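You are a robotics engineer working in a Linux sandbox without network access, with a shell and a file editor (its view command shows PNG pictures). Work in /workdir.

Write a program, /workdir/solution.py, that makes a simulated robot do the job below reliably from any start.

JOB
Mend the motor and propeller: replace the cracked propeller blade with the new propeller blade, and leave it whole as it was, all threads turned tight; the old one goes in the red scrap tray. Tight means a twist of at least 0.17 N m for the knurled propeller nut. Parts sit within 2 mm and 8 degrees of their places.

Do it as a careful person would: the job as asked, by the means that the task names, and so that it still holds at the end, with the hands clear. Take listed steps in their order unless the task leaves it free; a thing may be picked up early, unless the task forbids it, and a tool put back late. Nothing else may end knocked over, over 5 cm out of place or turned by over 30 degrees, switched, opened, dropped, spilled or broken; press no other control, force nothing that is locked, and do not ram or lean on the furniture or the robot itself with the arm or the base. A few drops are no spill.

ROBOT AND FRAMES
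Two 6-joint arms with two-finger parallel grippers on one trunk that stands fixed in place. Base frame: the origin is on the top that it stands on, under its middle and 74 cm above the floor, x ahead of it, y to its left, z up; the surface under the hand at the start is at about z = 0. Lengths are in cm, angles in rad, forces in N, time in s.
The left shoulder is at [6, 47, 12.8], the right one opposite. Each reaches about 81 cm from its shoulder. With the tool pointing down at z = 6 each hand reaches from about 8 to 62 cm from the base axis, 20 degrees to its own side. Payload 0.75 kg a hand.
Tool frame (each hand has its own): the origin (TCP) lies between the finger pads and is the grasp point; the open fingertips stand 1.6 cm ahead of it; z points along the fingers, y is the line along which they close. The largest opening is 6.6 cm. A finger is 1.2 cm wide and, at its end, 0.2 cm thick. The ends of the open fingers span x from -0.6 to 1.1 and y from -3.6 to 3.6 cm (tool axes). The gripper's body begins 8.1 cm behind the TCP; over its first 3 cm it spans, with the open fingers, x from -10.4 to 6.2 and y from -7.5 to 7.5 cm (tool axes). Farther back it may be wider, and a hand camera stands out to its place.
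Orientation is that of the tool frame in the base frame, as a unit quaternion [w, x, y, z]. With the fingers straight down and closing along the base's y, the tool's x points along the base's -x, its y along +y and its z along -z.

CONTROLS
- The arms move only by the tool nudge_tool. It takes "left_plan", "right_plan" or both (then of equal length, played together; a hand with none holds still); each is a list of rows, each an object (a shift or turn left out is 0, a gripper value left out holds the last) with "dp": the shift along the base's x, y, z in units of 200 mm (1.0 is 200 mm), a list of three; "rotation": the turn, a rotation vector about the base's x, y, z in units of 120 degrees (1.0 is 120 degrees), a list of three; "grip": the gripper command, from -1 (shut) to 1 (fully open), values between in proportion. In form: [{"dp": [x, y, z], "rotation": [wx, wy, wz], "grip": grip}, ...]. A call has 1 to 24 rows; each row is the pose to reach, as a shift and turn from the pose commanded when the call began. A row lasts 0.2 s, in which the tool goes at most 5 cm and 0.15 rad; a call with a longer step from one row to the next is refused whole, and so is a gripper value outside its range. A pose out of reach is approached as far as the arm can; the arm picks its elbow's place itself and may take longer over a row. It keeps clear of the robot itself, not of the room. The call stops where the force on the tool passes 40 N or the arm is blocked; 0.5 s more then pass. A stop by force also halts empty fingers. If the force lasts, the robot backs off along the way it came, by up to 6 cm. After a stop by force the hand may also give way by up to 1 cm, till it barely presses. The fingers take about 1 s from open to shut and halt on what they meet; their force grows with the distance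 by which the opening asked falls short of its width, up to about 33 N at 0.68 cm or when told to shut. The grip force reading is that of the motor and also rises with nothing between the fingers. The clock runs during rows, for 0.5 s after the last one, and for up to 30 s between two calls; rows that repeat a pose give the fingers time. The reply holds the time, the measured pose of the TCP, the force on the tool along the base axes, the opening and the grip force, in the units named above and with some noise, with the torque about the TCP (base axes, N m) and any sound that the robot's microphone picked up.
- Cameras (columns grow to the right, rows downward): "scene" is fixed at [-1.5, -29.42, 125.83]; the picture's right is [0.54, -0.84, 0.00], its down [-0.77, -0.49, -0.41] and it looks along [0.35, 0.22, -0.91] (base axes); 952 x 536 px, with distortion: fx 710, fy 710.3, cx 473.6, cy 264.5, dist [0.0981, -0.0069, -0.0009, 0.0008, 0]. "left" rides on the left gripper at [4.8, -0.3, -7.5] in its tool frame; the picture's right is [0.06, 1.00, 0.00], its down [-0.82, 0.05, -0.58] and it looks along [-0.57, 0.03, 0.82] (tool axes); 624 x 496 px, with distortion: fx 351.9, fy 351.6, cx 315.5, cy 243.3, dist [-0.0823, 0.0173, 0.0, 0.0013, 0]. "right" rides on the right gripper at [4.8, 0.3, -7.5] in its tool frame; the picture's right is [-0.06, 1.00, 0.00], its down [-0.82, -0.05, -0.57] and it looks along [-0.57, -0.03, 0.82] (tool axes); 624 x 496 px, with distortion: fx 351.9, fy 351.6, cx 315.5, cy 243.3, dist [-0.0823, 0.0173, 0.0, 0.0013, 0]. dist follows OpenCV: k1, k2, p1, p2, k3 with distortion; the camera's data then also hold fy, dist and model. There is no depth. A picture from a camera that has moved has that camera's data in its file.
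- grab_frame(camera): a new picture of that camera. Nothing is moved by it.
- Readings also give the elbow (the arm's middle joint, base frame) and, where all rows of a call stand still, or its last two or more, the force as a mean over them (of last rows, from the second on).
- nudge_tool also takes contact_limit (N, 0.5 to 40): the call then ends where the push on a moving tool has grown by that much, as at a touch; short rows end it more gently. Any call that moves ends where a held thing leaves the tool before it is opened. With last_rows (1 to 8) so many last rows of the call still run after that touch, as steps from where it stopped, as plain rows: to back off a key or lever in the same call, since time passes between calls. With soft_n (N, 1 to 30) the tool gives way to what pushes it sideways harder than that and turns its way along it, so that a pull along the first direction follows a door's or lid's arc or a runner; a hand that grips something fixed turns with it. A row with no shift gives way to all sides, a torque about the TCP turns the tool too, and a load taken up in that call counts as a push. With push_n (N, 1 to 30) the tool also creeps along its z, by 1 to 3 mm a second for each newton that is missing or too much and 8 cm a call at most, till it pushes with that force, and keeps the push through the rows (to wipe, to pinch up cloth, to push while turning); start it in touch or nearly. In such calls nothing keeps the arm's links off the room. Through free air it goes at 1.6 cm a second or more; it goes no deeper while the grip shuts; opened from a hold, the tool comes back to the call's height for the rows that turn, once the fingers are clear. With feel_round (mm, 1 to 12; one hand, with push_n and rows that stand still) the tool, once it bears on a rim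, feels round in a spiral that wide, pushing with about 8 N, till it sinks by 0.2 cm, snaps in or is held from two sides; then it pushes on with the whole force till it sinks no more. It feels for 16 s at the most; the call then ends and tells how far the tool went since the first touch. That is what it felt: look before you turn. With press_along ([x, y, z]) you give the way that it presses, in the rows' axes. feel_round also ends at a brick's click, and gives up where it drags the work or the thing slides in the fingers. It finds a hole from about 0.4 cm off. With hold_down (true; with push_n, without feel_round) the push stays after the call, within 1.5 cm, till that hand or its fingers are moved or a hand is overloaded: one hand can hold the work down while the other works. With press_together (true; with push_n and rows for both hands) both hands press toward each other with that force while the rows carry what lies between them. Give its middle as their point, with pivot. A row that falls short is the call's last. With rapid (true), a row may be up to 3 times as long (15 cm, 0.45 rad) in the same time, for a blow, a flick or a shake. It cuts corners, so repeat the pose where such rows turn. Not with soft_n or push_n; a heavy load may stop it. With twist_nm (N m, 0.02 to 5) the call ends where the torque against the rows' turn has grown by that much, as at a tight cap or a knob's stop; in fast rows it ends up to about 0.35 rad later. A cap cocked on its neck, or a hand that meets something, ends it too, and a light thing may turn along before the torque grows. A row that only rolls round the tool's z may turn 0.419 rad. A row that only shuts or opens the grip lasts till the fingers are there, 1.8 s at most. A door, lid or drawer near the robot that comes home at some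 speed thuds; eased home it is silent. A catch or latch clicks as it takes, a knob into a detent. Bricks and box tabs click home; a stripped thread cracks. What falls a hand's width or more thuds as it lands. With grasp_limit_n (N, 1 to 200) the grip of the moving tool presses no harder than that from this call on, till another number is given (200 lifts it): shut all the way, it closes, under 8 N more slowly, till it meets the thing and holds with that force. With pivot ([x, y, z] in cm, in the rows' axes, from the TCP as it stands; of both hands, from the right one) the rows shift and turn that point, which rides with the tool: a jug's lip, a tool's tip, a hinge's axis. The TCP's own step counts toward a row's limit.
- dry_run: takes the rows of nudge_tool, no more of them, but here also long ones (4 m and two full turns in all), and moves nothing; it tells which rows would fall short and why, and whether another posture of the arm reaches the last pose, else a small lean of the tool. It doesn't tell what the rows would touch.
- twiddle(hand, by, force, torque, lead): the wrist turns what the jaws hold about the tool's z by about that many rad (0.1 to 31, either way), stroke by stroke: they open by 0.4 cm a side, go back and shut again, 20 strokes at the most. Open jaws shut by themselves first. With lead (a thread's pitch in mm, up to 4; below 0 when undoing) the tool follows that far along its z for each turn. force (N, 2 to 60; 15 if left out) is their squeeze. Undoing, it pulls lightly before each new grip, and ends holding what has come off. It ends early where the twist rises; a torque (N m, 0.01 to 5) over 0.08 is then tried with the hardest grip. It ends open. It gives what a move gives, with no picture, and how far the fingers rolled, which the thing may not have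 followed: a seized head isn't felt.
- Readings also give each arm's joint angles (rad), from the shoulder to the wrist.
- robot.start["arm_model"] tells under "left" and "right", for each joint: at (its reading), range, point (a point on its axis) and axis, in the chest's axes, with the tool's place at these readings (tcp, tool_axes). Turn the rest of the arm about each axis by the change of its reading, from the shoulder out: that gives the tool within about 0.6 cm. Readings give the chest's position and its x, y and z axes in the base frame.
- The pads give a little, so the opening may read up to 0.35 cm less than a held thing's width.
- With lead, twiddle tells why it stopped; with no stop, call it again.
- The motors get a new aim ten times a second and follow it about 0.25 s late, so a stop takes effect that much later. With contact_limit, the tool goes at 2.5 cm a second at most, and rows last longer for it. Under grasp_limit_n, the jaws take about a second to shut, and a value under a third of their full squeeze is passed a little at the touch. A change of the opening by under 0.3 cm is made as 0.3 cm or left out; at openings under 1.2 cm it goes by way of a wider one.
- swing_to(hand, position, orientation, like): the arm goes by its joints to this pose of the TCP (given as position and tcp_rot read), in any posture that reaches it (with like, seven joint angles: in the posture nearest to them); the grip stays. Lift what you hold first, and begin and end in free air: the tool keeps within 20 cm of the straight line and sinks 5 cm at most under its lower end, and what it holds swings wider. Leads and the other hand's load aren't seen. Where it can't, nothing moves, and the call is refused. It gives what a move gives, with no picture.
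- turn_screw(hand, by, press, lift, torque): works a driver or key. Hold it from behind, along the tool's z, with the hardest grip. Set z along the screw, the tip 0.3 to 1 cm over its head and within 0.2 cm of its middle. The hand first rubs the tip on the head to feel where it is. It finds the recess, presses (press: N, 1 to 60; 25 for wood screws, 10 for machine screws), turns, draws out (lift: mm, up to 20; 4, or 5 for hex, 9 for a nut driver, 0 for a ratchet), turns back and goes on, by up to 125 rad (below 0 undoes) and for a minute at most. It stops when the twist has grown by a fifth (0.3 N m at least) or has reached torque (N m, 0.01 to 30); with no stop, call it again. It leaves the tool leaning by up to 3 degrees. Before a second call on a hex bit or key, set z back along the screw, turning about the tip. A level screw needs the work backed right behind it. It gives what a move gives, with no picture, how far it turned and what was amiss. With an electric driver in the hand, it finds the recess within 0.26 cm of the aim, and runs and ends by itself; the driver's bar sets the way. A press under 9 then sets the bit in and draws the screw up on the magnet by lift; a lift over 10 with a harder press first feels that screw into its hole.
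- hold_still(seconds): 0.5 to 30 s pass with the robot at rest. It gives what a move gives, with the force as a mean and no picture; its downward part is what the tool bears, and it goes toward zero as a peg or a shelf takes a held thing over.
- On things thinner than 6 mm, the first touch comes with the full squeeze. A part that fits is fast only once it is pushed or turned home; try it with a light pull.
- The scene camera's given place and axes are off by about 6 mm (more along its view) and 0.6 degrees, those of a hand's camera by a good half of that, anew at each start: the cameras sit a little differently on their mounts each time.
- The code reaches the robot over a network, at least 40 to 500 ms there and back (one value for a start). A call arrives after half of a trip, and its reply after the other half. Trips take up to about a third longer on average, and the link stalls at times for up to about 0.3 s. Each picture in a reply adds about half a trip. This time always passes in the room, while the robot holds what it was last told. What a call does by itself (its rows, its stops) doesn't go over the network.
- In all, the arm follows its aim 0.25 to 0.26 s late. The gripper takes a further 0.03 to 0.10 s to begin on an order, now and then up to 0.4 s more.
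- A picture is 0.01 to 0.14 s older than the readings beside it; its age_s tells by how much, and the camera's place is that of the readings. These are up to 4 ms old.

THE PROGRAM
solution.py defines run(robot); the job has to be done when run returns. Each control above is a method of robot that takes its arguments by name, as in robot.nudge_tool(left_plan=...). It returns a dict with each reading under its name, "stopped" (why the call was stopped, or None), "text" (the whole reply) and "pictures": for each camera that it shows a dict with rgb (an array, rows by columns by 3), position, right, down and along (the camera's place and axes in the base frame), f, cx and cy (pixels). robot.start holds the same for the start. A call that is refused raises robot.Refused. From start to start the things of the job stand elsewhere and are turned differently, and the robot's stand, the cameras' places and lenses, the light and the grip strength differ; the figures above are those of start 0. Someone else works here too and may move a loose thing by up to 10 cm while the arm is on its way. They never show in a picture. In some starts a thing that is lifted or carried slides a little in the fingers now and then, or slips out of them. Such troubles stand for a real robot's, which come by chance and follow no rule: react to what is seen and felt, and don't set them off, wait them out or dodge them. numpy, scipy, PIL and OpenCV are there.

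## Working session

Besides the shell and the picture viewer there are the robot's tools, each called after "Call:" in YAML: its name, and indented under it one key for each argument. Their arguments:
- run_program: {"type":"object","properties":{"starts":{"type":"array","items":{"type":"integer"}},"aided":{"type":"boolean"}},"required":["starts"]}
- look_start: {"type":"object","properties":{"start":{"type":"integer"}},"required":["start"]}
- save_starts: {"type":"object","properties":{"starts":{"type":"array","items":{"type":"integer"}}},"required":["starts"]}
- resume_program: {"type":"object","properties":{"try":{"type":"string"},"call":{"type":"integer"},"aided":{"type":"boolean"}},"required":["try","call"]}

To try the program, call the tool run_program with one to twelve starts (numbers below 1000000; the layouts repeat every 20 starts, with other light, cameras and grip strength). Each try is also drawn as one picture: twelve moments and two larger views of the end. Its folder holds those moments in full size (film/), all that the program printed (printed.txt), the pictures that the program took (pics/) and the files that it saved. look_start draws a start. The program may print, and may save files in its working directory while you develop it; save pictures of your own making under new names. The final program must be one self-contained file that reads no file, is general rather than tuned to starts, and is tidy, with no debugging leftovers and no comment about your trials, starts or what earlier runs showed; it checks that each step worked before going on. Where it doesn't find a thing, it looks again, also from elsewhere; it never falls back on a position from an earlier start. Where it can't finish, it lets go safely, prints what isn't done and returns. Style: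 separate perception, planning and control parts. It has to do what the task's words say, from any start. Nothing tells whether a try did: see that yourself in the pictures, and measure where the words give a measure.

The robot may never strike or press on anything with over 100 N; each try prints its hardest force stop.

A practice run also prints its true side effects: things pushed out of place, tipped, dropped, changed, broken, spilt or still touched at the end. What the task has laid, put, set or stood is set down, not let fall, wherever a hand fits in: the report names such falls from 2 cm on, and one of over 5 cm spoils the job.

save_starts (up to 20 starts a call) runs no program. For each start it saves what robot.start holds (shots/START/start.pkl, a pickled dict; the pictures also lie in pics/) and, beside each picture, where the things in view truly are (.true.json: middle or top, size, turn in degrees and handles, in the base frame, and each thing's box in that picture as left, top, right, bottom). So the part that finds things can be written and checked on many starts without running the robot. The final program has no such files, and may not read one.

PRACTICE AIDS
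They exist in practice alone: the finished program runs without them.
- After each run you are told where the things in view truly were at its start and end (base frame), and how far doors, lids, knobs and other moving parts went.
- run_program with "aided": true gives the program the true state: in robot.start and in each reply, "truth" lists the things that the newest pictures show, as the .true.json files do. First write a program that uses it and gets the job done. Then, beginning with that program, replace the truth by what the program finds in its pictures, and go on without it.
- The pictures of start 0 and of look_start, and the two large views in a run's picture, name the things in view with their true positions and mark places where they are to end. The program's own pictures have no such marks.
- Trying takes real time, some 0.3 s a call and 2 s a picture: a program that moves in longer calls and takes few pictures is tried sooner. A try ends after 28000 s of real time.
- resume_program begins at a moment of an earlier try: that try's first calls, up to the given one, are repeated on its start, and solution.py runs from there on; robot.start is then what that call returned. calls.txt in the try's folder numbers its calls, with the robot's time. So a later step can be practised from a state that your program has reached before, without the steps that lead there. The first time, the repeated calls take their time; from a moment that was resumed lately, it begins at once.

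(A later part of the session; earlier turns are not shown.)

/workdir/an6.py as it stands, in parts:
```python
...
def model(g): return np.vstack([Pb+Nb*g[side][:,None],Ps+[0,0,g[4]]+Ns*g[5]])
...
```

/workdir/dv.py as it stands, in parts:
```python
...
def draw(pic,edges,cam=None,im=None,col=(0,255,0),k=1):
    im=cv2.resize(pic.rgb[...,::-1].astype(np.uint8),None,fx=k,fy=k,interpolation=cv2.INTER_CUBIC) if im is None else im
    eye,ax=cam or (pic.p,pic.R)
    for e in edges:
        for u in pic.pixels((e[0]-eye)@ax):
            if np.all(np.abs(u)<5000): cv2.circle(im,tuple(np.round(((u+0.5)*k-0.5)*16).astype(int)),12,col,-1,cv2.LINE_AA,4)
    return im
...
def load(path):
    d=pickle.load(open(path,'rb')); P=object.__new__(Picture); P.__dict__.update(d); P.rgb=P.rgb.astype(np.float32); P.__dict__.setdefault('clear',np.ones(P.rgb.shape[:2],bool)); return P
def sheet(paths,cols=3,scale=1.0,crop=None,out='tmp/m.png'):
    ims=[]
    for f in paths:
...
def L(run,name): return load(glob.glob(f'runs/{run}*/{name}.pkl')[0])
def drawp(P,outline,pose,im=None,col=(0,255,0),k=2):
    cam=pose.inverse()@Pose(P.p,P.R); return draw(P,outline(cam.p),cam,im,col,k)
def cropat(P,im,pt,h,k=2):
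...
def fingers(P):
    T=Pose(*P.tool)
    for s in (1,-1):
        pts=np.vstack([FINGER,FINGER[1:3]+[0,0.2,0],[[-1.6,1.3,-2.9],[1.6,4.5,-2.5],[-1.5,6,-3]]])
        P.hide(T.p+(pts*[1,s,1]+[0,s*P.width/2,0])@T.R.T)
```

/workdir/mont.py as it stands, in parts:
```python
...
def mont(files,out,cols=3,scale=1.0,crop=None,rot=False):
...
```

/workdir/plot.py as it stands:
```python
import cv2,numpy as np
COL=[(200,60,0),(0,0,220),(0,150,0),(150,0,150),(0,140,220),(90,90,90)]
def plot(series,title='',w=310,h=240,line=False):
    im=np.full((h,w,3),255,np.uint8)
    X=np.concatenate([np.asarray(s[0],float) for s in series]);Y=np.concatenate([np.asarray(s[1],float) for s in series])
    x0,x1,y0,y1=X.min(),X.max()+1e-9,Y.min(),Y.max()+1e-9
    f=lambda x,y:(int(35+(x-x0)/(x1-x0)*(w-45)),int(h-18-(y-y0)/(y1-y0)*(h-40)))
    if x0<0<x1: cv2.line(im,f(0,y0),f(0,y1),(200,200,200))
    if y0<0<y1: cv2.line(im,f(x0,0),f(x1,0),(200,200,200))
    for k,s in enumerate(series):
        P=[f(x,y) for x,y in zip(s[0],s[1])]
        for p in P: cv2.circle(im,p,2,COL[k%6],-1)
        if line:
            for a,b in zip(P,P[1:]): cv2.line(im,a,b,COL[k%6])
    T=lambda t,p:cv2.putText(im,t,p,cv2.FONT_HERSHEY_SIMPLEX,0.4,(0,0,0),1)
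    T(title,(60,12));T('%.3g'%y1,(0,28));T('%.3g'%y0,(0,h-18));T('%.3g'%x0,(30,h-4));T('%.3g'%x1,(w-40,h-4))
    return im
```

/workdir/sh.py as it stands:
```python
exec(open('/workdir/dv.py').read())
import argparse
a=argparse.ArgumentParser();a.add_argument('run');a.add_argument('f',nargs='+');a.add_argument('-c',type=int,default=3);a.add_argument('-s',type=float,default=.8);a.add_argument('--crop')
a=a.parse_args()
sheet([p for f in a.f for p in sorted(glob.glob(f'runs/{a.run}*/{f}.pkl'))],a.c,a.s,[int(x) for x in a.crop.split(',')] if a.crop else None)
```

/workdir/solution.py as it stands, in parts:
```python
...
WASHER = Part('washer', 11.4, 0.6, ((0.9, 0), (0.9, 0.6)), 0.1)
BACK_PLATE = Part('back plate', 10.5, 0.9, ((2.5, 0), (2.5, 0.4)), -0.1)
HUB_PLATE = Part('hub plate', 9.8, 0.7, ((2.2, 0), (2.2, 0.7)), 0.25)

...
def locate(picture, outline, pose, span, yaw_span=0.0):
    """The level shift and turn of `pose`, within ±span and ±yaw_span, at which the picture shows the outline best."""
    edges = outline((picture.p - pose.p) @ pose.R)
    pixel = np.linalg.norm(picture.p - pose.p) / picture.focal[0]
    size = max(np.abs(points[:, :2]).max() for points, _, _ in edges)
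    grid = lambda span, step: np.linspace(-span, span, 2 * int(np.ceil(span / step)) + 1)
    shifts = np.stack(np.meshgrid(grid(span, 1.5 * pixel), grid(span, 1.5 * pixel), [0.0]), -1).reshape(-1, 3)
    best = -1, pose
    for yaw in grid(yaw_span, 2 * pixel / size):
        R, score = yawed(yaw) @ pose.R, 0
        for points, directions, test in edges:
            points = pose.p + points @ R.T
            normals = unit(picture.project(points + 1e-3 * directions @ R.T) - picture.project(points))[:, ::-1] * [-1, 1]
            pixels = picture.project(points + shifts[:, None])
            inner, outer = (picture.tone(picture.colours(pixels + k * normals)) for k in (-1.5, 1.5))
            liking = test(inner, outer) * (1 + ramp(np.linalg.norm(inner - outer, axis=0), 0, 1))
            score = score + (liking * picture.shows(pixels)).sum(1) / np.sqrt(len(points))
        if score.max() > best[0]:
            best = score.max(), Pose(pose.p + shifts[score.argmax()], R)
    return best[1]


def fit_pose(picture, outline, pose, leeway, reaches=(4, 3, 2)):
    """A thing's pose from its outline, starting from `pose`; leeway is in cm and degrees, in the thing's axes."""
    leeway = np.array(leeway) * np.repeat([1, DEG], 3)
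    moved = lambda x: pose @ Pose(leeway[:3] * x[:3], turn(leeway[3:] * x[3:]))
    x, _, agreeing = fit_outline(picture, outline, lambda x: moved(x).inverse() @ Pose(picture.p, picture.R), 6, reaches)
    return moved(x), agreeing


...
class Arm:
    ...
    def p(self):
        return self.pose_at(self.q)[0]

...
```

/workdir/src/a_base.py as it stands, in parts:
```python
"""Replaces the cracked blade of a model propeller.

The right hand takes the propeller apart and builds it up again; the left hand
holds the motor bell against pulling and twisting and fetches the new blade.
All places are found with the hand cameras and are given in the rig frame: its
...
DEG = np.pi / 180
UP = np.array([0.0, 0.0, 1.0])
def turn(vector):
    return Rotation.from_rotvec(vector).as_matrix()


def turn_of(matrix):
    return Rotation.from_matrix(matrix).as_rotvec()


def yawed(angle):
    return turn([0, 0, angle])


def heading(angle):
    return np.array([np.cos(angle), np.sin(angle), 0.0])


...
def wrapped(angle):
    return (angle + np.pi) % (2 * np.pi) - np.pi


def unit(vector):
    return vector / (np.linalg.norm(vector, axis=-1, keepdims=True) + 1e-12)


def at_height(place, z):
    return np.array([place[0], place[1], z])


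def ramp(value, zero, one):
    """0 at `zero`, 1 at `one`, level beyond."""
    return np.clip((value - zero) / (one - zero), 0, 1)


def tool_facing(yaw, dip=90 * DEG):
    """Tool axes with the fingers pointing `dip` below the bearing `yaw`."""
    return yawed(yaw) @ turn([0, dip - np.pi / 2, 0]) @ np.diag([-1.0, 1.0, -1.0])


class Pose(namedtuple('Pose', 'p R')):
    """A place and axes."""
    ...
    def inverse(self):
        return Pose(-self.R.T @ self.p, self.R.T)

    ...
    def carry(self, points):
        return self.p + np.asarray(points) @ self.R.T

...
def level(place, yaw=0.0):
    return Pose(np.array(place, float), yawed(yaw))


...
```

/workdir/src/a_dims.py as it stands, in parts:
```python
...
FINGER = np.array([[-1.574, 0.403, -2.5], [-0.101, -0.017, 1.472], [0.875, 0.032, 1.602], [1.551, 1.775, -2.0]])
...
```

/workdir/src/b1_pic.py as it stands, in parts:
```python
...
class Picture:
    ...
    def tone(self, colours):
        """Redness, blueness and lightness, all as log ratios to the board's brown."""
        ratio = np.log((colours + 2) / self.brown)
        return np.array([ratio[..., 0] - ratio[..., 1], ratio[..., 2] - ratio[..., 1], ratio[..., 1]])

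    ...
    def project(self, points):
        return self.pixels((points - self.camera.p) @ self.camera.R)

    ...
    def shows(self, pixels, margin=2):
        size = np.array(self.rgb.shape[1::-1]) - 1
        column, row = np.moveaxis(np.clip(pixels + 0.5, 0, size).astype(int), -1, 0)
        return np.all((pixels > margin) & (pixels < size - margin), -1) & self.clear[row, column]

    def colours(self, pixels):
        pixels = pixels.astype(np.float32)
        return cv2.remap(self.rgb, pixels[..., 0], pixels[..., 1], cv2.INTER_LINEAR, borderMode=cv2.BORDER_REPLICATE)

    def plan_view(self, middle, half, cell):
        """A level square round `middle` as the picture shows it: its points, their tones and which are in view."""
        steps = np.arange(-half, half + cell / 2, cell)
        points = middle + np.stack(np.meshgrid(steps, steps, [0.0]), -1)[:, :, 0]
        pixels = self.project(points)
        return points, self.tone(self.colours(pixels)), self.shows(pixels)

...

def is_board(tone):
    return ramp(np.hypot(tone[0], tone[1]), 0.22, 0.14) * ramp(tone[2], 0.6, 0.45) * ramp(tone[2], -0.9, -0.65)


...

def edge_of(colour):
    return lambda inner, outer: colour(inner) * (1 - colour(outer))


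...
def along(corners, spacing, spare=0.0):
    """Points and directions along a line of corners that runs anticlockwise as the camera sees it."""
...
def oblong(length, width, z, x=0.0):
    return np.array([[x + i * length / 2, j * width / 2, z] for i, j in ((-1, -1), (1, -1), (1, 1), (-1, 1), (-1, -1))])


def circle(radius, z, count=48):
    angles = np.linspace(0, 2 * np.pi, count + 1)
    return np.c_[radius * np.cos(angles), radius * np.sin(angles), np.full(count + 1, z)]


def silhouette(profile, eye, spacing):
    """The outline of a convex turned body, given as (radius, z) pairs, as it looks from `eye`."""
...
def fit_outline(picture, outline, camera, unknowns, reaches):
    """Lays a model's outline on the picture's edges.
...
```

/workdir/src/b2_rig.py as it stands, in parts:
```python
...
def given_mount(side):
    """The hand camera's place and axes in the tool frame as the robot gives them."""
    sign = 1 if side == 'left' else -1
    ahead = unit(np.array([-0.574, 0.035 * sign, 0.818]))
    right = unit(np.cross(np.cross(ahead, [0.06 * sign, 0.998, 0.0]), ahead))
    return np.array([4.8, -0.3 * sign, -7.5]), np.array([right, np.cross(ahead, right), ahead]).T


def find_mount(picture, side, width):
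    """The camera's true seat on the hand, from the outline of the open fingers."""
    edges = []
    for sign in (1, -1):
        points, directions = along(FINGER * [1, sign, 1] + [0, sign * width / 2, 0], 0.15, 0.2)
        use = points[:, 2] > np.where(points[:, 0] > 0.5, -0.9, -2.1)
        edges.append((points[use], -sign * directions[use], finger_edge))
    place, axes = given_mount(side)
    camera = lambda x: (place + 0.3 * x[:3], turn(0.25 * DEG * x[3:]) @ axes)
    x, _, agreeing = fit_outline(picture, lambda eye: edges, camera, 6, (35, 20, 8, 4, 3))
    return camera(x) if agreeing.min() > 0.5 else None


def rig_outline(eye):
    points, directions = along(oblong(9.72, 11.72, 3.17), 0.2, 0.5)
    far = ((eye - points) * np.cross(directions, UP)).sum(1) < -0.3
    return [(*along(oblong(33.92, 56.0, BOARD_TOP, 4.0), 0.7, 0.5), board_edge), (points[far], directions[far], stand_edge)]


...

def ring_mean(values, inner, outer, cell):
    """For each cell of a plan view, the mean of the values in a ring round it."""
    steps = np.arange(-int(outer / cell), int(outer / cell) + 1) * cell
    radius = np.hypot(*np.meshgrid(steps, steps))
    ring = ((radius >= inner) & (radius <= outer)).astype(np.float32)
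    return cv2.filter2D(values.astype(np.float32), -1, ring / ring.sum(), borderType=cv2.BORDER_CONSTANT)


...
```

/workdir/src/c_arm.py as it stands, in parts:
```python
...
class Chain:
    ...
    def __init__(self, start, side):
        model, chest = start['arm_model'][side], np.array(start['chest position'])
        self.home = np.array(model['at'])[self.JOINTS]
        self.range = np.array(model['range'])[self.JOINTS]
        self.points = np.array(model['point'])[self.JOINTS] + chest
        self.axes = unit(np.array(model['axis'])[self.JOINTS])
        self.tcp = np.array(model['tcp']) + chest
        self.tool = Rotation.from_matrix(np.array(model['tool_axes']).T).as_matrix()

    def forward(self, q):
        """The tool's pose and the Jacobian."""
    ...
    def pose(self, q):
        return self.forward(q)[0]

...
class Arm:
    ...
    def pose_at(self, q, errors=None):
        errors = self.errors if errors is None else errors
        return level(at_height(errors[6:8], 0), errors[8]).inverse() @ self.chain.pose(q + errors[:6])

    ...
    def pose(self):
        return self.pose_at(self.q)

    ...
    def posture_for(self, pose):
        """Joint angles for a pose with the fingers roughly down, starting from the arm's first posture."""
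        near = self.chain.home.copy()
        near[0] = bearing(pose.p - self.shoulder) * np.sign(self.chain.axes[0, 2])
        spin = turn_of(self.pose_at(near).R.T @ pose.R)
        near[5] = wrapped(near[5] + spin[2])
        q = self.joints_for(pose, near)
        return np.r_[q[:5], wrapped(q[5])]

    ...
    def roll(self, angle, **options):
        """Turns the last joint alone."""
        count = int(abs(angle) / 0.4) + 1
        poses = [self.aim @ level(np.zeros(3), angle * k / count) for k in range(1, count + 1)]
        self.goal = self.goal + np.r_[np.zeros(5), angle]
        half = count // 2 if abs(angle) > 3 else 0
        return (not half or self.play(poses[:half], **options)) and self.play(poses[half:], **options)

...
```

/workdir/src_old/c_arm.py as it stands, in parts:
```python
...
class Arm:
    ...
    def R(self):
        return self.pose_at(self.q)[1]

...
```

```bash
cd /workdir && python3 - <<'E'
s=open('src/c_arm.py').read()
s=s.replace('''        self.tool = Rotation.from_matrix(np.array(model['tool_axes']).T).as_matrix()
''','''        self.tool = Rotation.from_matrix(np.array(model['tool_axes']).T).as_matrix()
        self.roll_sign = np.sign(self.axes[5] @ self.tool[:, 2])
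''')
s=s.replace('''        spin = turn_of(self.pose_at(near).R.T @ pose.R)
        near[5] = wrapped(near[5] + spin[2])
''','''        near[5] = wrapped(near[5] + self.chain.roll_sign * turn_of(self.pose_at(near).R.T @ pose.R)[2])
''')
s=s.replace("np.r_[np.zeros(5), angle]","np.r_[np.zeros(5), self.chain.roll_sign * angle]")
open('src/c_arm.py','w').write(s)
s=open('src/b1_pic.py').read()
a=s.index('def is_board'); b=s.index('def edge_of')
s=s[:a]+'''def is_bare(tone):
    """Board or table."""
    return ramp(np.hypot(tone[0], tone[1]), 0.22, 0.14) * ramp(tone[2], -0.9, -0.65)


def is_board(tone):
    return is_bare(tone) * ramp(tone[2], 0.6, 0.45)


def is_blue(tone):
    return ramp(tone[1] - tone[0], 0.5, 0.75)


def is_grey(tone):
    return ramp(tone[1] - tone[0], 0.1, 0.22) * ramp(tone[1] - tone[0], 0.8, 0.6)


def is_white(tone):
    return is_grey(tone) * ramp(tone[2], 0.3, 0.6)


def is_orange(tone):
    return ramp(tone[0], 0.25, 0.45) * ramp(tone[0] + tone[1], 0.6, 0.4)


def is_red(tone):
    return ramp(tone[0], 0.25, 0.4) * ramp(tone[0] + tone[1], 0.35, 0.55)


def is_brass(tone):
    return ramp(tone[1], -0.2, -0.4) * ramp(tone[0], 0.4, 0.25)


def is_yellow(tone):
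    return ramp(tone[1], -0.15, -0.4) * ramp(tone[0], 0.25, 0.1) * ramp(tone[2], 0.0, 0.25)


'''+s[b:]
open('src/b1_pic.py','w').write(s)
s=open('src/b2_rig.py').read()
s=s.replace('''    """The hand camera's place and axes in the tool frame as the robot gives them."""''','''    """The hand camera's pose in the tool frame as the robot gives it."""''')
s=s.replace("return np.array([4.8, -0.3 * sign, -7.5]), np.array([right, np.cross(ahead, right), ahead]).T","return Pose(np.array([4.8, -0.3 * sign, -7.5]), np.array([right, np.cross(ahead, right), ahead]).T)")
s=s.replace("camera = lambda x: (place + 0.3 * x[:3], turn(0.25 * DEG * x[3:]) @ axes)","camera = lambda x: Pose(place + 0.3 * x[:3], turn(0.25 * DEG * x[3:]) @ axes)")
s=s.replace('''def rig_outline(eye):''','''def finger_bodies(width):
    """Corners, in the tool frame, of two bodies that hold all that the camera sees of the fingers."""
    corners = np.vstack([FINGER, FINGER[1:3] + [0, 0.2, 0], [[-1.6, 1.3, -2.9], [1.6, 4.5, -2.5], [-1.5, 6, -3]]])
    return [(corners + [0, width / 2, 0]) * [1, sign, 1] for sign in (1, -1)]


def rig_outline(eye):''')
open('src/b2_rig.py','w').write(s)
s=open('dv.py').read()
s=s.replace("P.__dict__.setdefault('clear',np.ones(P.rgb.shape[:2],bool)); return P","P.__dict__.setdefault('clear',np.ones(P.rgb.shape[:2],bool))\n    if 'p' in d: P.camera=Pose(d['p'],d['R']); fingers(P)\n    return P").replace("    d=pickle.load(open(path,'rb')); P=object","    d=pickle.load(open(path,'rb')); P=object")
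s=s.replace("cam or (pic.p,pic.R)","cam or pic.camera").replace("pose.inverse()@Pose(P.p,P.R)","pose.inverse()@P.camera")
open('dv.py','w').write(s)
E
python3 sh.py 019 nut_p8 washer_p8 white_p8 blue_p8 blue_hover hub_b -c 3 -s 0.7
```

```text
(no output)
```

View /workdir/tmp/m.png

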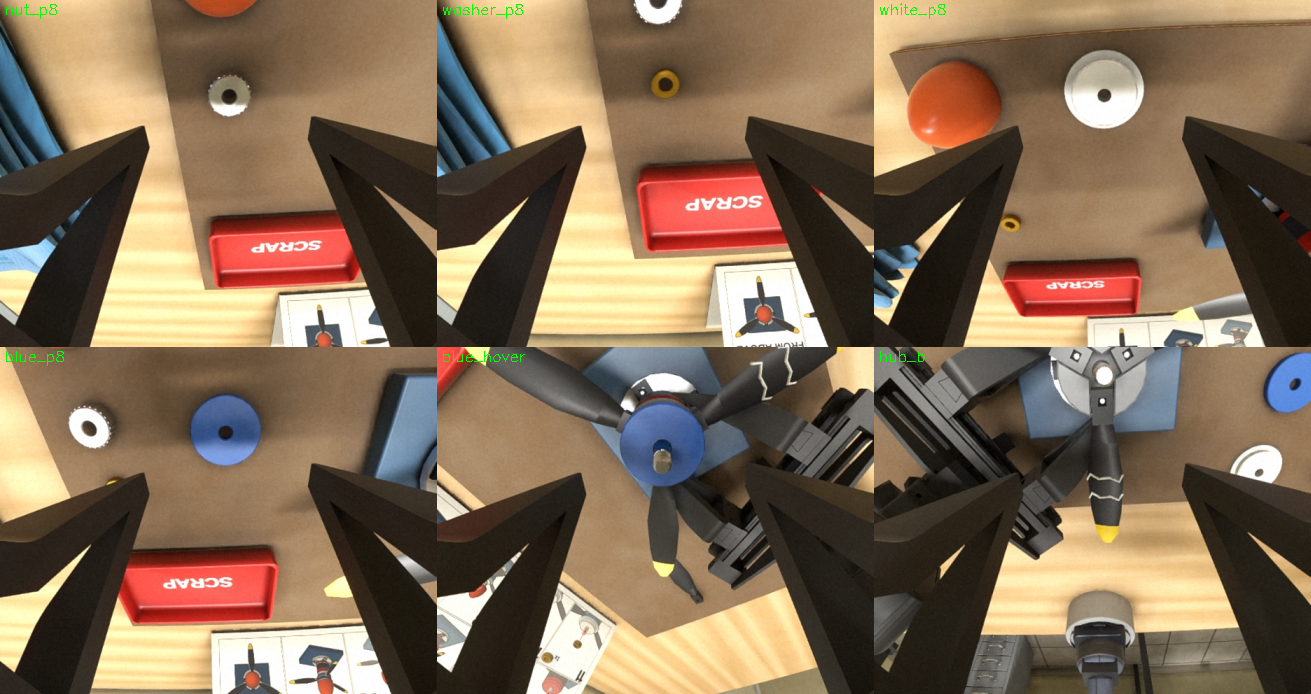

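```bash
cd /workdir && cat > src/a_dims.py <<'E'
# ---------------------------------------------------------------------------
# Dimensions
# ---------------------------------------------------------------------------
FINGER = np.array([[-1.574, 0.403, -2.5], [-0.101, -0.017, 1.472], [0.875, 0.032, 1.602], [1.551, 1.775, -2.0]])
PINCH = np.array([0.33, 0.0, 1.55])     # the middle between the fingertips, in the tool frame
OPEN = 6.6
BOARD = (-13.0, 21.0, 28.0)             # near edge, far edge, half width
BOARD_TOP = 1.2
HUB_TOP = 9.8
SHAFT_TOP = 13.0
PIN = 1.36                              # a blade pin's distance from the axis
THREAD_PITCH = 0.15


def pinching(point, R):
    """The tool's pose with the middle between the fingertips at `point`."""
    return Pose(point - R @ PINCH, R)


def floor_at(place):
    """The height of the board, or of the table beside it."""
    return BOARD_TOP * float(BOARD[0] < place[0] < BOARD[1] and abs(place[1]) < BOARD[2])


E
cat > src/b3_things.py <<'E'
# ---------------------------------------------------------------------------
# Perception: the things
# ---------------------------------------------------------------------------
def ring(inner, outer):
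    return np.vstack([circle(radius, 0, 36)[:-1] for radius in np.linspace(inner, outer, 4)])


class Disc:
    """A turned part; its origin is the middle of its foot.

    seat is the foot's height on the motor, profile its (radius, height) pairs, bite the fingertips' height on it.
    """
    origin = 0.0
    yaws = [0.0]
    leeway = (0.3, 0.3, 0.03, 0.2, 0.2, 0.01)

    def __init__(self, name, colour, seat, profile, bore, bite, width):
        self.name, self.colour, self.seat, self.profile = name, colour, seat, profile
        self.bore, self.bite, self.width = bore, bite, width
        self.radius, self.height = profile[0][0], profile[-1][1]
        self.opening = min(self.width + 2.0, OPEN)
        self.face = min(self.height, 2.0)
        self.marks = [(ring(bore + 0.12, self.radius - 0.15), colour),
                      (ring(self.radius + 0.4, self.radius + 1.0), lambda tone: 1 - colour(tone))]
        self.body = np.vstack([circle(self.radius, self.height, 12), [[0, 0, self.height]]])

    def outline(self, eye):
        spacing = 0.08 * self.radius
        edges = [silhouette(self.profile, eye, spacing)]
        if self.bore:
            edges.append(along(circle(self.bore, self.height), 0.1))
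        return [(*edge, any_edge) for edge in edges]

    def grasp(self, pose, yaw, dip):
        return pinching(pose.p + self.bite * UP, tool_facing(yaw, dip))


class Blade:
    """A propeller blade; its origin is the upper end of the hole in its root, x points to the tip."""
    SHAPE = ((1.2, 0.55), (2.3, 0.73), (4.5, 1.09), (6.9, 1.0), (8.4, 0.9), (9.15, 0.78), (10.15, 0.3))
    origin = 0.87
    face = 0.5
    yaws = np.arange(0, 360, 4) * DEG
    leeway = (0.3, 0.3, 0.03, 0.2, 0.5, 3)
    opening = 2.8

    def __init__(self, name):
        self.name = name
        side = np.array([[x, -y, -0.36] for x, y in self.SHAPE])
        self.shape = np.vstack([side, side[::-1] * [1, -1, 1]])
        self.body = along(np.vstack([[-0.6, -0.55, 0], self.shape * [1, 1, 0], [-0.6, 0.55, 0]]), 1.0)[0]
        strip = lambda start, end, *sides: np.array([[x, y, 0] for x in np.linspace(start, end, 24) for y in sides])
        self.marks = [(strip(-0.3, 8.7, -0.3, 0.3), is_grey), (strip(9.3, 9.9, -0.2, 0.2), is_yellow),
                      (np.vstack([strip(0, 10, -1.8, 1.8), strip(-1.5, -1.0, 0), strip(10.7, 11.2, 0)]), is_bare)]

    @staticmethod
    def root_outline(eye):
        return [(*along(oblong(1.75, 1.1, 0, 0.275), 0.1, 0.15), any_edge),
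                (*along(oblong(0.42, 0.42, 0), 0.05, 0.1), any_edge)]

    def outline(self, eye):
        tip = self.shape[self.shape[:, 0] >= self.SHAPE[-3][0]]
        points, directions = along(self.shape, 0.25)
        foil = (points[:, 0] > 2) & (points[:, 0] < tip[0, 0] - 0.2)
        return self.root_outline(eye) + [(points[foil], directions[foil], darker_edge),
                                         (*along(np.vstack([tip, tip[:1]]), 0.15, 0.1), edge_of(is_yellow))]

    @staticmethod
    def grasp(pose, out, below, dip):
        return pinching(pose.p + out * heading(pose.yaw) - below * UP, tool_facing(pose.yaw, dip))


class Tray:
    """The scrap tray; its origin is the middle of its foot, x runs along it."""
    name = 'scrap tray'
    LENGTH, WIDTH, FLOOR = 14.5, 8.5, 0.4
    origin = 0.0
    face = 2.2
    yaws = np.arange(0, 180, 4) * DEG
    leeway = (0.5, 0.5, 0.03, 0.2, 0.2, 4)

    def __init__(self):
        rim = lambda extra: along(oblong(self.LENGTH + 2 * extra, self.WIDTH + 2 * extra, self.face), 0.5)[0]
        self.body = rim(0)
        self.marks = [(np.vstack([rim(-0.5), rim(-1.2)]), is_red), (rim(0.9), lambda tone: 1 - is_red(tone))]

    def outline(self, eye):
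        points, directions = along(oblong(self.LENGTH, self.WIDTH, self.face), 0.3, 1.0)
        far = ((eye - points) * np.cross(directions, UP)).sum(1) < 0.5
        return [(points[far], directions[far], edge_of(is_red))]


SPINNER = Disc('spinner', is_orange, 10.85, ((2.47, 0), (2.47, 0.8), (2.4, 1.6), (2.22, 2.4), (1.95, 3.1), (1.63, 3.7),
                                             (1.26, 4.2), (0.88, 4.6), (0.55, 4.85), (0.05, 5.0)), 0, 0.5, 4.9)
NUT = Disc('nut', is_steel, 12.0, ((1.23, 0), (1.23, 1.1)), 0.455, 0.15, 2.35)
WASHER = Disc('washer', is_brass, 11.4, ((0.88, 0), (0.88, 0.6)), 0.45, 0.1, 1.6)
BACK_PLATE = Disc('back plate', is_white, 10.5, ((2.5, 0), (2.5, 0.4), (2.1, 0.9)), 0.42, 0.0, 4.88)
HUB_PLATE = Disc('hub plate', is_blue, 9.8, ((2.2, 0), (2.2, 0.7)), 0.44, 0.2, 4.28)
OLD_BLADE, NEW_BLADE, TRAY = Blade('cracked blade'), Blade('new blade'), Tray()


def spot(picture, thing, middle, half, foot=BOARD_TOP):
    """The pose within ±half of `middle` where the picture's colours match the thing best, and how well (0 to 1)."""
    size = max(np.linalg.norm(points[:, :2], axis=1).max() for points, _ in thing.marks)
    cell = np.clip(size / 14, 0.1, 0.25)
    reach = int(size / cell) + 1
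    points, tone, shown = picture.plan_view(at_height(middle, foot + thing.face), half + reach * cell, cell)
    shown = shown.astype(np.float32)
    layers = [(colour(tone) * shown).astype(np.float32) for _, colour in thing.marks]
    best = 0, None
    for yaw in thing.yaws:
        score = 1
        for (marks, _), layer in zip(thing.marks, layers):
            columns, rows = np.round((marks @ yawed(yaw).T)[:, :2] / cell).astype(int).T + reach
            kernel = np.zeros((2 * reach + 1,) * 2, np.float32)
            np.add.at(kernel, (rows, columns), 1 / len(marks))
            mean = lambda values: cv2.filter2D(values, -1, kernel)[reach:-reach, reach:-reach]
            seen = mean(shown)
            score = score * mean(layer) / np.maximum(seen, 0.6) * (0.9 + 0.1 * seen)
        if score.max() > best[0]:
            place = points[reach:-reach, reach:-reach].reshape(-1, 3)[score.argmax()]
            best = score.max(), level(at_height(place, foot + thing.origin), yaw)
    return best


def locate(picture, outline, pose, span, yaw_span=0.0):
    """The level shift and turn of `pose`, within ±span and ±yaw_span, at which the picture shows the outline best."""
    edges = outline(pose.inverse().carry(picture.camera.p))
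    pixel = np.linalg.norm(picture.camera.p - pose.p) / picture.focal[0]
    size = max(np.abs(points[:, :2]).max() for points, _, _ in edges)
    grid = lambda span, step: np.linspace(-span, span, 2 * int(np.ceil(span / step)) + 1)
    shifts = np.stack(np.meshgrid(grid(span, 1.5 * pixel), grid(span, 1.5 * pixel), [0.0]), -1).reshape(-1, 3)
    best = -1, pose
    for yaw in grid(yaw_span, 2 * pixel / size):
        R, score = yawed(yaw) @ pose.R, 0
        for points, directions, test in edges:
            points = pose.p + points @ R.T
            normals = unit(picture.project(points + 1e-3 * directions @ R.T) - picture.project(points))[:, ::-1] * [-1, 1]
            pixels = picture.project(points + shifts[:, None])
            inner, outer = (picture.tone(picture.colours(pixels + k * normals)) for k in (-1.5, 1.5))
            liking = test(inner, outer) * (1 + ramp(np.linalg.norm(inner - outer, axis=0), 0, 1))
            score = score + (liking * picture.shows(pixels)).sum(1) / np.sqrt(len(points))
        if score.max() > best[0]:
            best = score.max(), Pose(pose.p + shifts[score.argmax()], R)
    return best[1]


def fit_pose(picture, outline, pose, leeway, reaches=(4, 3, 2)):
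    """A thing's pose from its outline, starting from `pose`; leeway is in cm and degrees, in the thing's axes."""
    leeway = np.array(leeway) * np.repeat([1, DEG], 3)
    moved = lambda x: pose @ Pose(leeway[:3] * x[:3], turn(leeway[3:] * x[3:]))
    x, _, agreeing = fit_outline(picture, outline, lambda x: moved(x).inverse() @ picture.camera, 6, reaches)
    return moved(x), agreeing


def hub_outline(eye):
    """Rim, slot walls and pins; the origin lies on the axis at the hub's top, x runs along a slot."""
    rim = circle(2.15, -0.03, 180)
    edges = [along(rim[10:51], 0.15), along(rim[130:171], 0.15)]
    edges += [along([[0.37, 0.64, 0], [2.1, 0.64, 0]], 0.1, 0.15), along([[2.1, -0.64, 0], [0.37, -0.64, 0]], 0.1, 0.15)]
    pins = [along(circle(0.135, 0) + PIN * heading(k * 120 * DEG), 0.04) for k in range(3)]
    return [(*edge, any_edge) for edge in edges] + [(*edge, lighter_edge) for edge in pins]


def shaft_outline(eye):
    """The shaft's flat end; the origin is its middle."""
    return [(*along(circle(0.305, 0), 0.05), any_edge)]


E
python3 - <<'E'
s=open('/workdir/src/b1_pic.py').read()
s=s.replace('''def is_orange(tone):''','''def is_steel(tone):
    return np.maximum(is_grey(tone), ramp(tone[2], 0.3, 0.6) * ramp(np.hypot(tone[0], tone[1]), 0.5, 0.4))


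def is_orange(tone):''')
open('/workdir/src/b1_pic.py','w').write(s)
E
mv src/e_job.py src_old/e_job_last.py
cat > an16.py <<'E'
exec(open('/workdir/dv.py').read())
import time
TR={'spinner':(SPINNER,(-9.6,-24.1)),'nut':(NUT,(-2.8,-24)),'washer':(WASHER,(1.9,-23.8)),'white':(BACK_PLATE,(-9.5,-14.8)),'blue':(HUB_PLATE,(-1.9,-15.8)),'tray':(TRAY,(12.3,-19.1))}
ims=[]
for run,n in (('019','nut_p8'),('019','washer_p4'),('019','washer_p8'),('019','white_p4'),('019','white_p8'),('019','blue_p4'),('019','blue_p8'),('026','c4'),('026','s2'),('034','m6'),('017','r7')):
    P=L(run,n); o=f'{n:10}'; im=None
    for k,(t,xy) in TR.items():
        t0=time.time(); sc,pose=spot(P,t,np.r_[xy,0],11)
        vis=P.shows(P.project(np.r_[xy,1.7])[None])[0]
        if pose is None: o+=f' | {k} none'; continue
        e=pose.p[:2]-xy
        if sc>0.35 and np.hypot(*e)<1.5:
            f,a=fit_pose(P,t.outline,locate(P,t.outline,pose,0.4),t.leeway); im=drawp(P,t.outline,f,im,k=1); e=f.p[:2]-xy
        o+=f' | {k}{"*" if vis else ""} {sc:.2f} ({e[0]:.2f},{e[1]:.2f})'
    print(o); ims.append(cv2.resize(im if im is not None else P.rgb[...,::-1].astype(np.uint8),None,fx=.6,fy=.6,interpolation=cv2.INTER_AREA))
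mont(ims,'tmp/m.png',4)
E
python3 an16.py
```

```text
nut_p8     | spinner 0.38 (2.14,-1.09) | nut* 0.99 (0.01,-0.01) | washer* 0.02 (-4.29,-0.39) | white 0.17 (7.25,-9.50) | blue* 0.02 (-0.26,-8.49) | tray* 0.74 (-0.11,0.07)
washer_p4  | spinner 0.20 (10.81,0.15) | nut* 0.84 (-0.16,-0.11) | washer* 1.00 (-0.33,-0.12) | white 0.29 (7.00,-9.00) | blue 0.02 (-0.71,-7.80) | tray* 0.76 (-1.50,-0.25)
washer_p8  | spinner 0.02 (11.06,-0.09) | nut 0.65 (0.17,-0.01) | washer* 1.00 (0.16,-0.03) | white 0.28 (7.50,-9.25) | blue* 0.03 (-0.26,-8.26) | tray* 0.94 (-0.11,0.06)
white_p4   | spinner* 0.61 (-0.34,2.38) | nut 0.76 (4.29,-7.50) | washer* 0.93 (-0.02,-0.09) | white* 0.42 (0.38,0.31) | blue* 0.31 (7.51,10.71) | tray* 0.89 (-3.25,0.00)
white_p8   | spinner* 0.76 (0.15,0.03) | nut 0.54 (-7.81,-4.15) | washer* 0.95 (0.13,-0.03) | white* 0.76 (0.19,-0.00) | blue* 0.58 (6.37,10.94) | tray* 0.76 (0.23,0.12)
blue_p4    | spinner none | nut* 0.99 (-0.38,-0.02) | washer 0.13 (7.26,-8.45) | white 0.36 (6.50,-8.75) | blue* 0.95 (-0.25,-0.16) | tray* 0.79 (-2.00,-0.25)
blue_p8    | spinner none | nut* 1.00 (0.03,-0.02) | washer 0.06 (6.46,3.77) | white 0.39 (6.75,-9.25) | blue* 0.99 (0.08,0.04) | tray* 0.90 (-0.09,0.01)
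c4         | spinner 0.00 (10.81,-0.84) | nut* 0.99 (0.17,0.01) | washer* 1.00 (0.12,-0.01) | white 0.37 (6.00,-9.25) | blue 0.54 (-0.20,-1.72) | tray* 0.74 (0.32,0.13)
s2         | spinner none | nut 0.16 (10.98,10.98) | washer 0.19 (7.67,11.02) | white 0.07 (8.00,11.00) | blue* 0.71 (-0.20,0.07) | tray* 0.30 (-2.00,8.50)
m6         | spinner none | nut 0.25 (7.80,10.98) | washer 0.23 (4.17,10.75) | white 0.21 (8.50,11.00) | blue* 0.97 (-0.04,0.06) | tray none
r7         | spinner* 0.92 (0.13,-0.07) | nut* 0.45 (-6.86,-7.18) | washer* 0.08 (4.58,7.67) | white* 0.00 (-0.25,-10.75) | blue 0.00 (2.94,-3.69) | tray* 0.76 (-1.75,-0.25)
```

View /workdir/tmp/m.png

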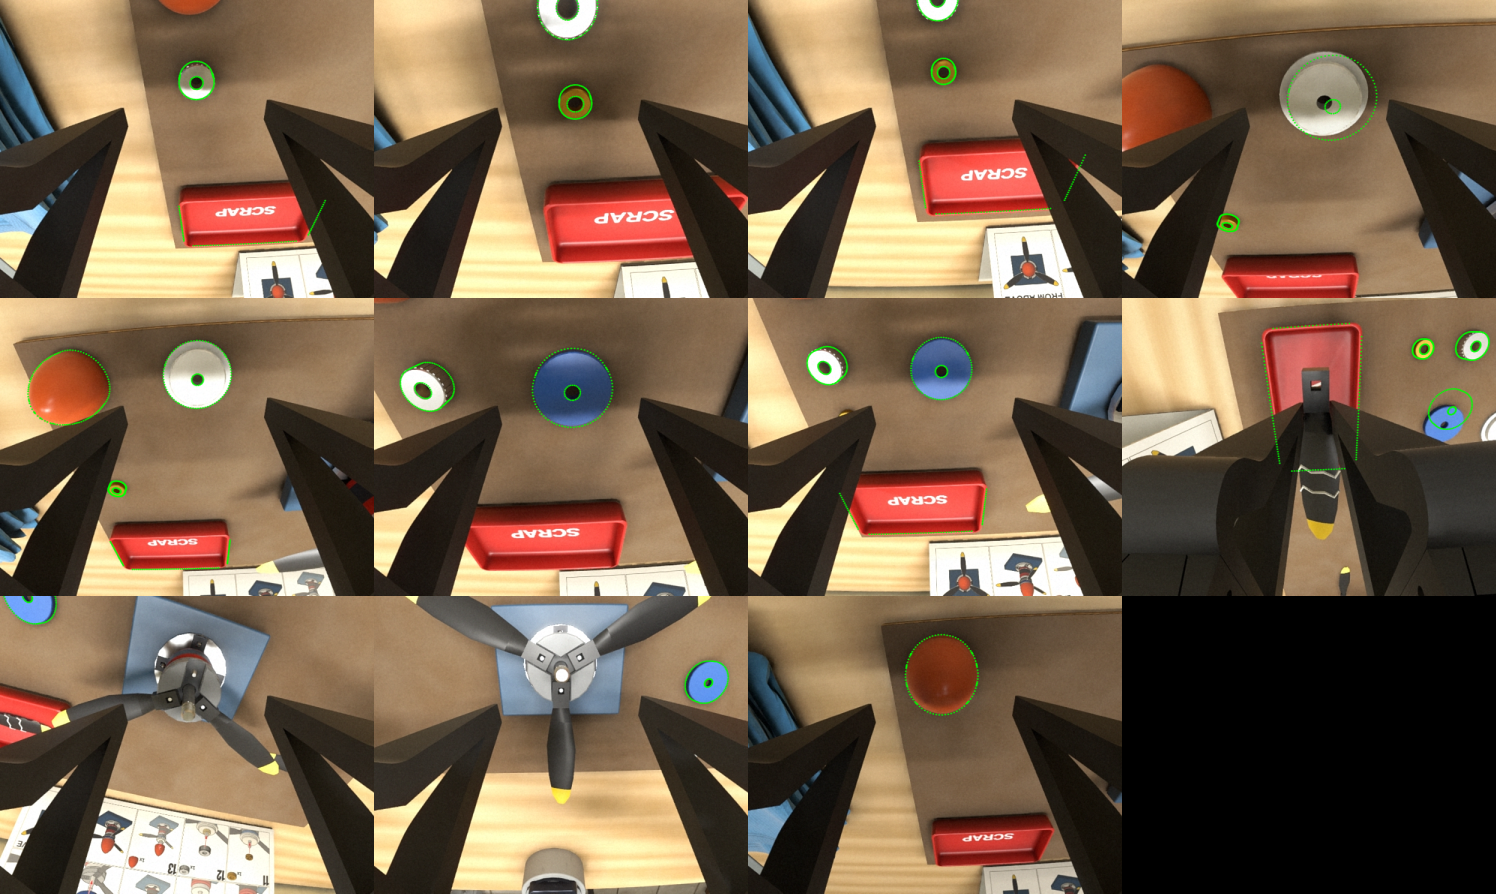

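```bash
cd /workdir && python3 - <<'E'
s=open('src/b3_things.py').read()
s=s.replace('''        self.marks = [(ring(bore + 0.12, self.radius - 0.15), colour),
                      (ring(self.radius + 0.4, self.radius + 1.0), lambda tone: 1 - colour(tone))]
''','''        self.marks = [(ring(bore + 0.12, self.radius - 0.15), colour), (ring(self.radius + 0.4, self.radius + 1.0), is_bare)]
        if bore:
            self.marks.append((ring(0, bore - 0.2), lambda tone: 1 - 0.7 * colour(tone)))
''')
open('src/b3_things.py','w').write(s)
s=open('src/b1_pic.py').read()
s=s.replace("return is_grey(tone) * ramp(tone[2], 0.3, 0.6)","return is_grey(tone) * ramp(tone[2], -0.1, 0.25)")
open('src/b1_pic.py','w').write(s)
s=open('src/b2_rig.py').read()
s=s.replace('''def ring_mean(''','''def bell_outline(eye):
    """The rig with the motor bell's two red rings, as they look from the side."""
    edges = []
    for low, high in ((4.65, 5.33), (6.93, 7.65)):
        points, directions = silhouette(((2.1, low), (2.1, high)), eye, 0.12)
        facing = (unit(points * [1, 1, 0]) * unit(eye * [1, 1, 0])).sum(1) > 0
        use = facing & (points[:, 2] < high - 0.01)
        edges.append((points[use], directions[use], edge_of(is_red)))
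    return rig_outline(eye) + edges


def ring_mean(''')
open('src/b2_rig.py','w').write(s)
E
python3 an16.py | cut -c1-200 | head -5
cat > an17.py <<'E'
exec(open('/workdir/dv.py').read())
ims=[]
for n in ('l0','l1','l2','l3'):
    P=L('017',n); ims.append(draw(P,bell_outline(P.camera.p)))
mont(ims,'tmp/m.png',2)
E
python3 an17.py
```

```text
nut_p8     | spinner 0.37 (2.14,-1.09) | nut* 0.99 (0.01,-0.01) | washer* 0.02 (-4.29,-0.39) | white 0.36 (6.75,-9.25) | blue* 0.02 (-0.26,-8.49) | tray* 0.74 (-0.11,0.07)
washer_p4  | spinner 0.19 (10.81,0.15) | nut* 0.42 (-0.16,-0.11) | washer* 0.92 (-0.32,-0.12) | white 0.32 (6.50,-9.25) | blue 0.02 (-0.71,-8.03) | tray* 0.76 (-1.50,-0.25)
washer_p8  | spinner 0.02 (11.06,-0.09) | nut 0.56 (8.59,-5.58) | washer* 0.97 (0.16,-0.03) | white 0.19 (7.25,-10.75) | blue* 0.03 (-0.26,-8.26) | tray* 0.94 (-0.11,0.06)
white_p4   | spinner* 0.58 (-0.09,2.38) | nut 0.25 (-4.63,10.03) | washer* 0.53 (-0.02,-0.09) | white* 0.77 (0.15,-0.14) | blue* 0.15 (7.74,9.80) | tray* 0.89 (-3.25,0.00)
white_p8   | spinner* 0.72 (0.05,0.16) | nut 0.44 (-9.89,-2.88) | washer* 0.62 (0.13,-0.03) | white* 0.89 (0.19,-0.00) | blue* 0.28 (6.14,10.03) | tray* 0.76 (0.23,0.12)
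```

View /workdir/tmp/m.png

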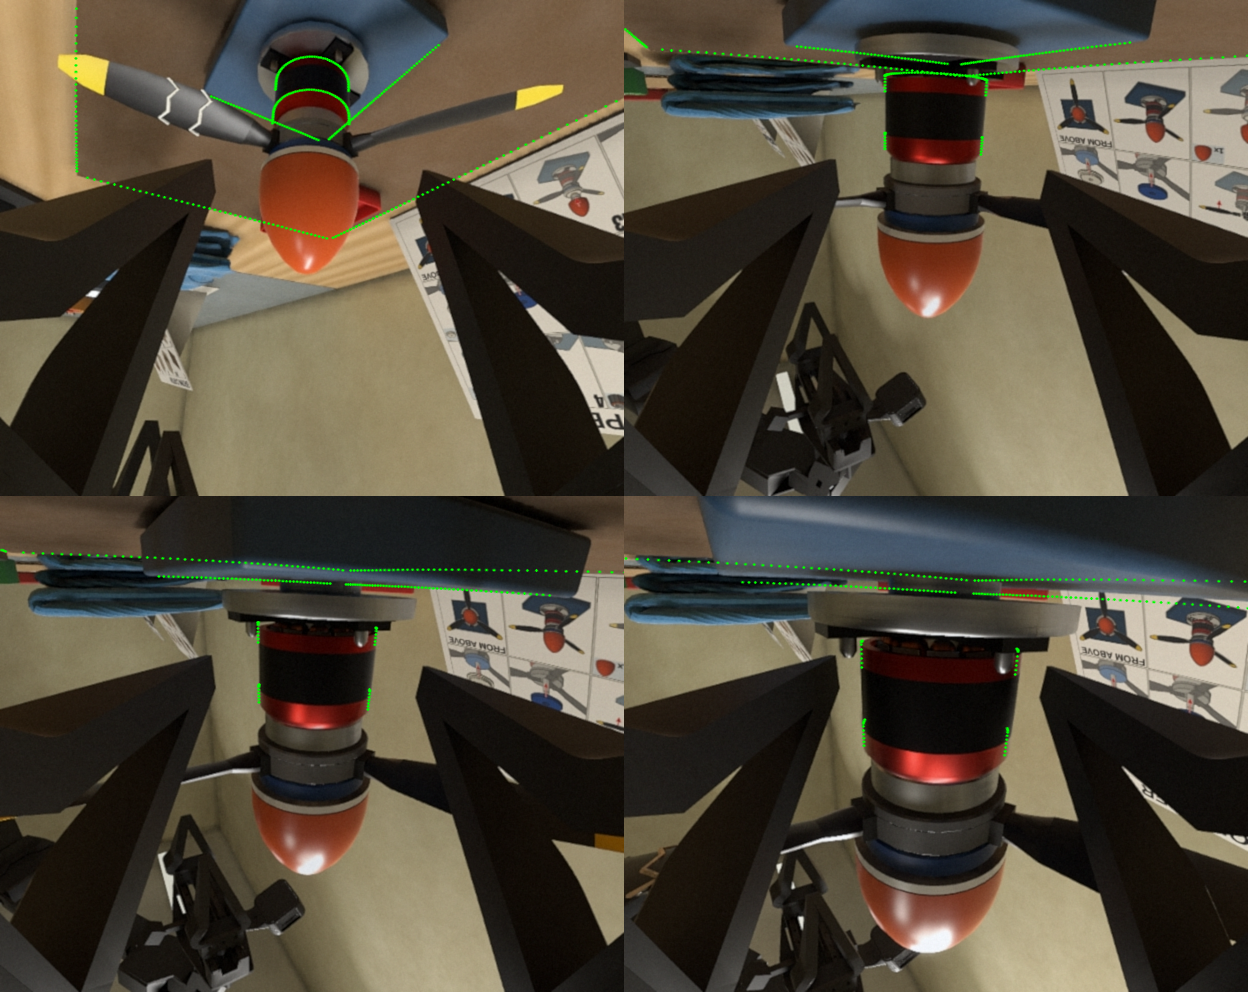

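```bash
cd /workdir && python3 - <<'E'
s=open('src/b2_rig.py').read()
a=s.index('def bell_outline'); b=s.index('def ring_mean')
s=s[:a]+'''def bell_outline(eye):
    """The rig with the black band between the motor bell's red rings, as it looks from the side."""
    edges = []
    for z, sense in ((5.33, -1), (6.93, 1)):
        points, directions = along(circle(2.1, z), 0.15)
        near = (unit(points * [1, 1, 0]) * unit((eye - points) * [1, 1, 0])).sum(1) > 0.3
        edges.append((points[near], sense * directions[near], edge_of(is_red)))
    points, directions = silhouette(((2.1, 5.45), (2.1, 6.85)), eye, 0.1)
    upright = abs(directions[:, 2]) > 0.9
    return rig_outline(eye) + edges + [(points[upright], directions[upright], darker_edge)]


'''+s[b:]
s+='''def find_cracked(picture):
    """The bearing of the rotor blade that shows white cracks, or None."""
    bearings, fan = np.arange(360) * DEG, np.array([heading(angle) for angle in np.arange(360) * DEG])
    pixels = picture.project(np.linspace(10.6, 11.2, 5)[:, None, None] * fan + 9.4 * UP)
    yellow = (is_yellow(picture.tone(picture.colours(pixels))) * picture.shows(pixels)).mean(0)
    tips = np.convolve(np.tile(yellow.reshape(3, 120).sum(0), 3), np.hanning(9), 'same')[120:240]
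    if tips.max() < 3:
        return None
    streaks = {}
    for angle in bearings[tips.argmax()::120]:
        foil = np.stack(np.meshgrid(np.arange(3.5, 9.8, 0.04), np.arange(-0.6, 0.6, 0.04), [9.5]), -1)[:, :, 0]
        pixels = picture.project(foil @ yawed(angle).T)
        light = picture.tone(picture.colours(pixels))[2].astype(np.float32)
        thin = cv2.morphologyEx(light, cv2.MORPH_TOPHAT, np.ones((1, 13)))
        streaks[wrapped(angle)] = ((thin > 0.25) * picture.shows(pixels)).mean()
    cracked, other = sorted(streaks, key=streaks.get, reverse=True)[:2]
    return cracked if streaks[cracked] > 0.02 + 2 * streaks[other] else None


'''
open('src/b2_rig.py','w').write(s)
E
cat > an17.py <<'E'
exec(open('/workdir/dv.py').read())
ims=[]
for n in ('l0','l1','l2','l3'):
    P=L('017',n); c=P.camera; cam=lambda x:Pose(c.p+0.3*x[:3],turn(0.01*x[3:])@c.R)
    x,C,a=fit_outline(P,bell_outline,cam,6,(12,6,3,3)); print(n,x,a); P.camera=cam(x)
    ims.append(draw(P,bell_outline(P.camera.p))[:300])
mont(ims,'tmp/m.png',2)
for run,n in (('017','r0'),('017','r8'),('019','blue_hover'),('019','hub_b'),('019','hub_w'),('034','m6'),('017','l0'),('026','s2')):
    c=find_cracked(L(run,n)); print(n,c and c/DEG)
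E
python3 an17.py
```

```text
l0 [ 0.09 -0.3   0.17  0.1   0.21  0.07] [0.72 0.53 0.84 0.97 0.68]
l1 [-0.25  0.05  0.22  0.25  0.2   0.27] [0.4  0.45 1.   0.   1.  ]
l2 [-0.04  0.01  0.15  0.15  0.34 -0.19] [0.06 0.1  1.   0.   1.  ]
l3 [ 0.39 -0.84  0.68  0.68  0.14 -0.05] [0.11 0.   1.   0.   1.  ]
r0 -180.0
r8 -178.99999999999994
blue_hover None
hub_b None
hub_w None
m6 None
l0 -180.0
s2 None
```

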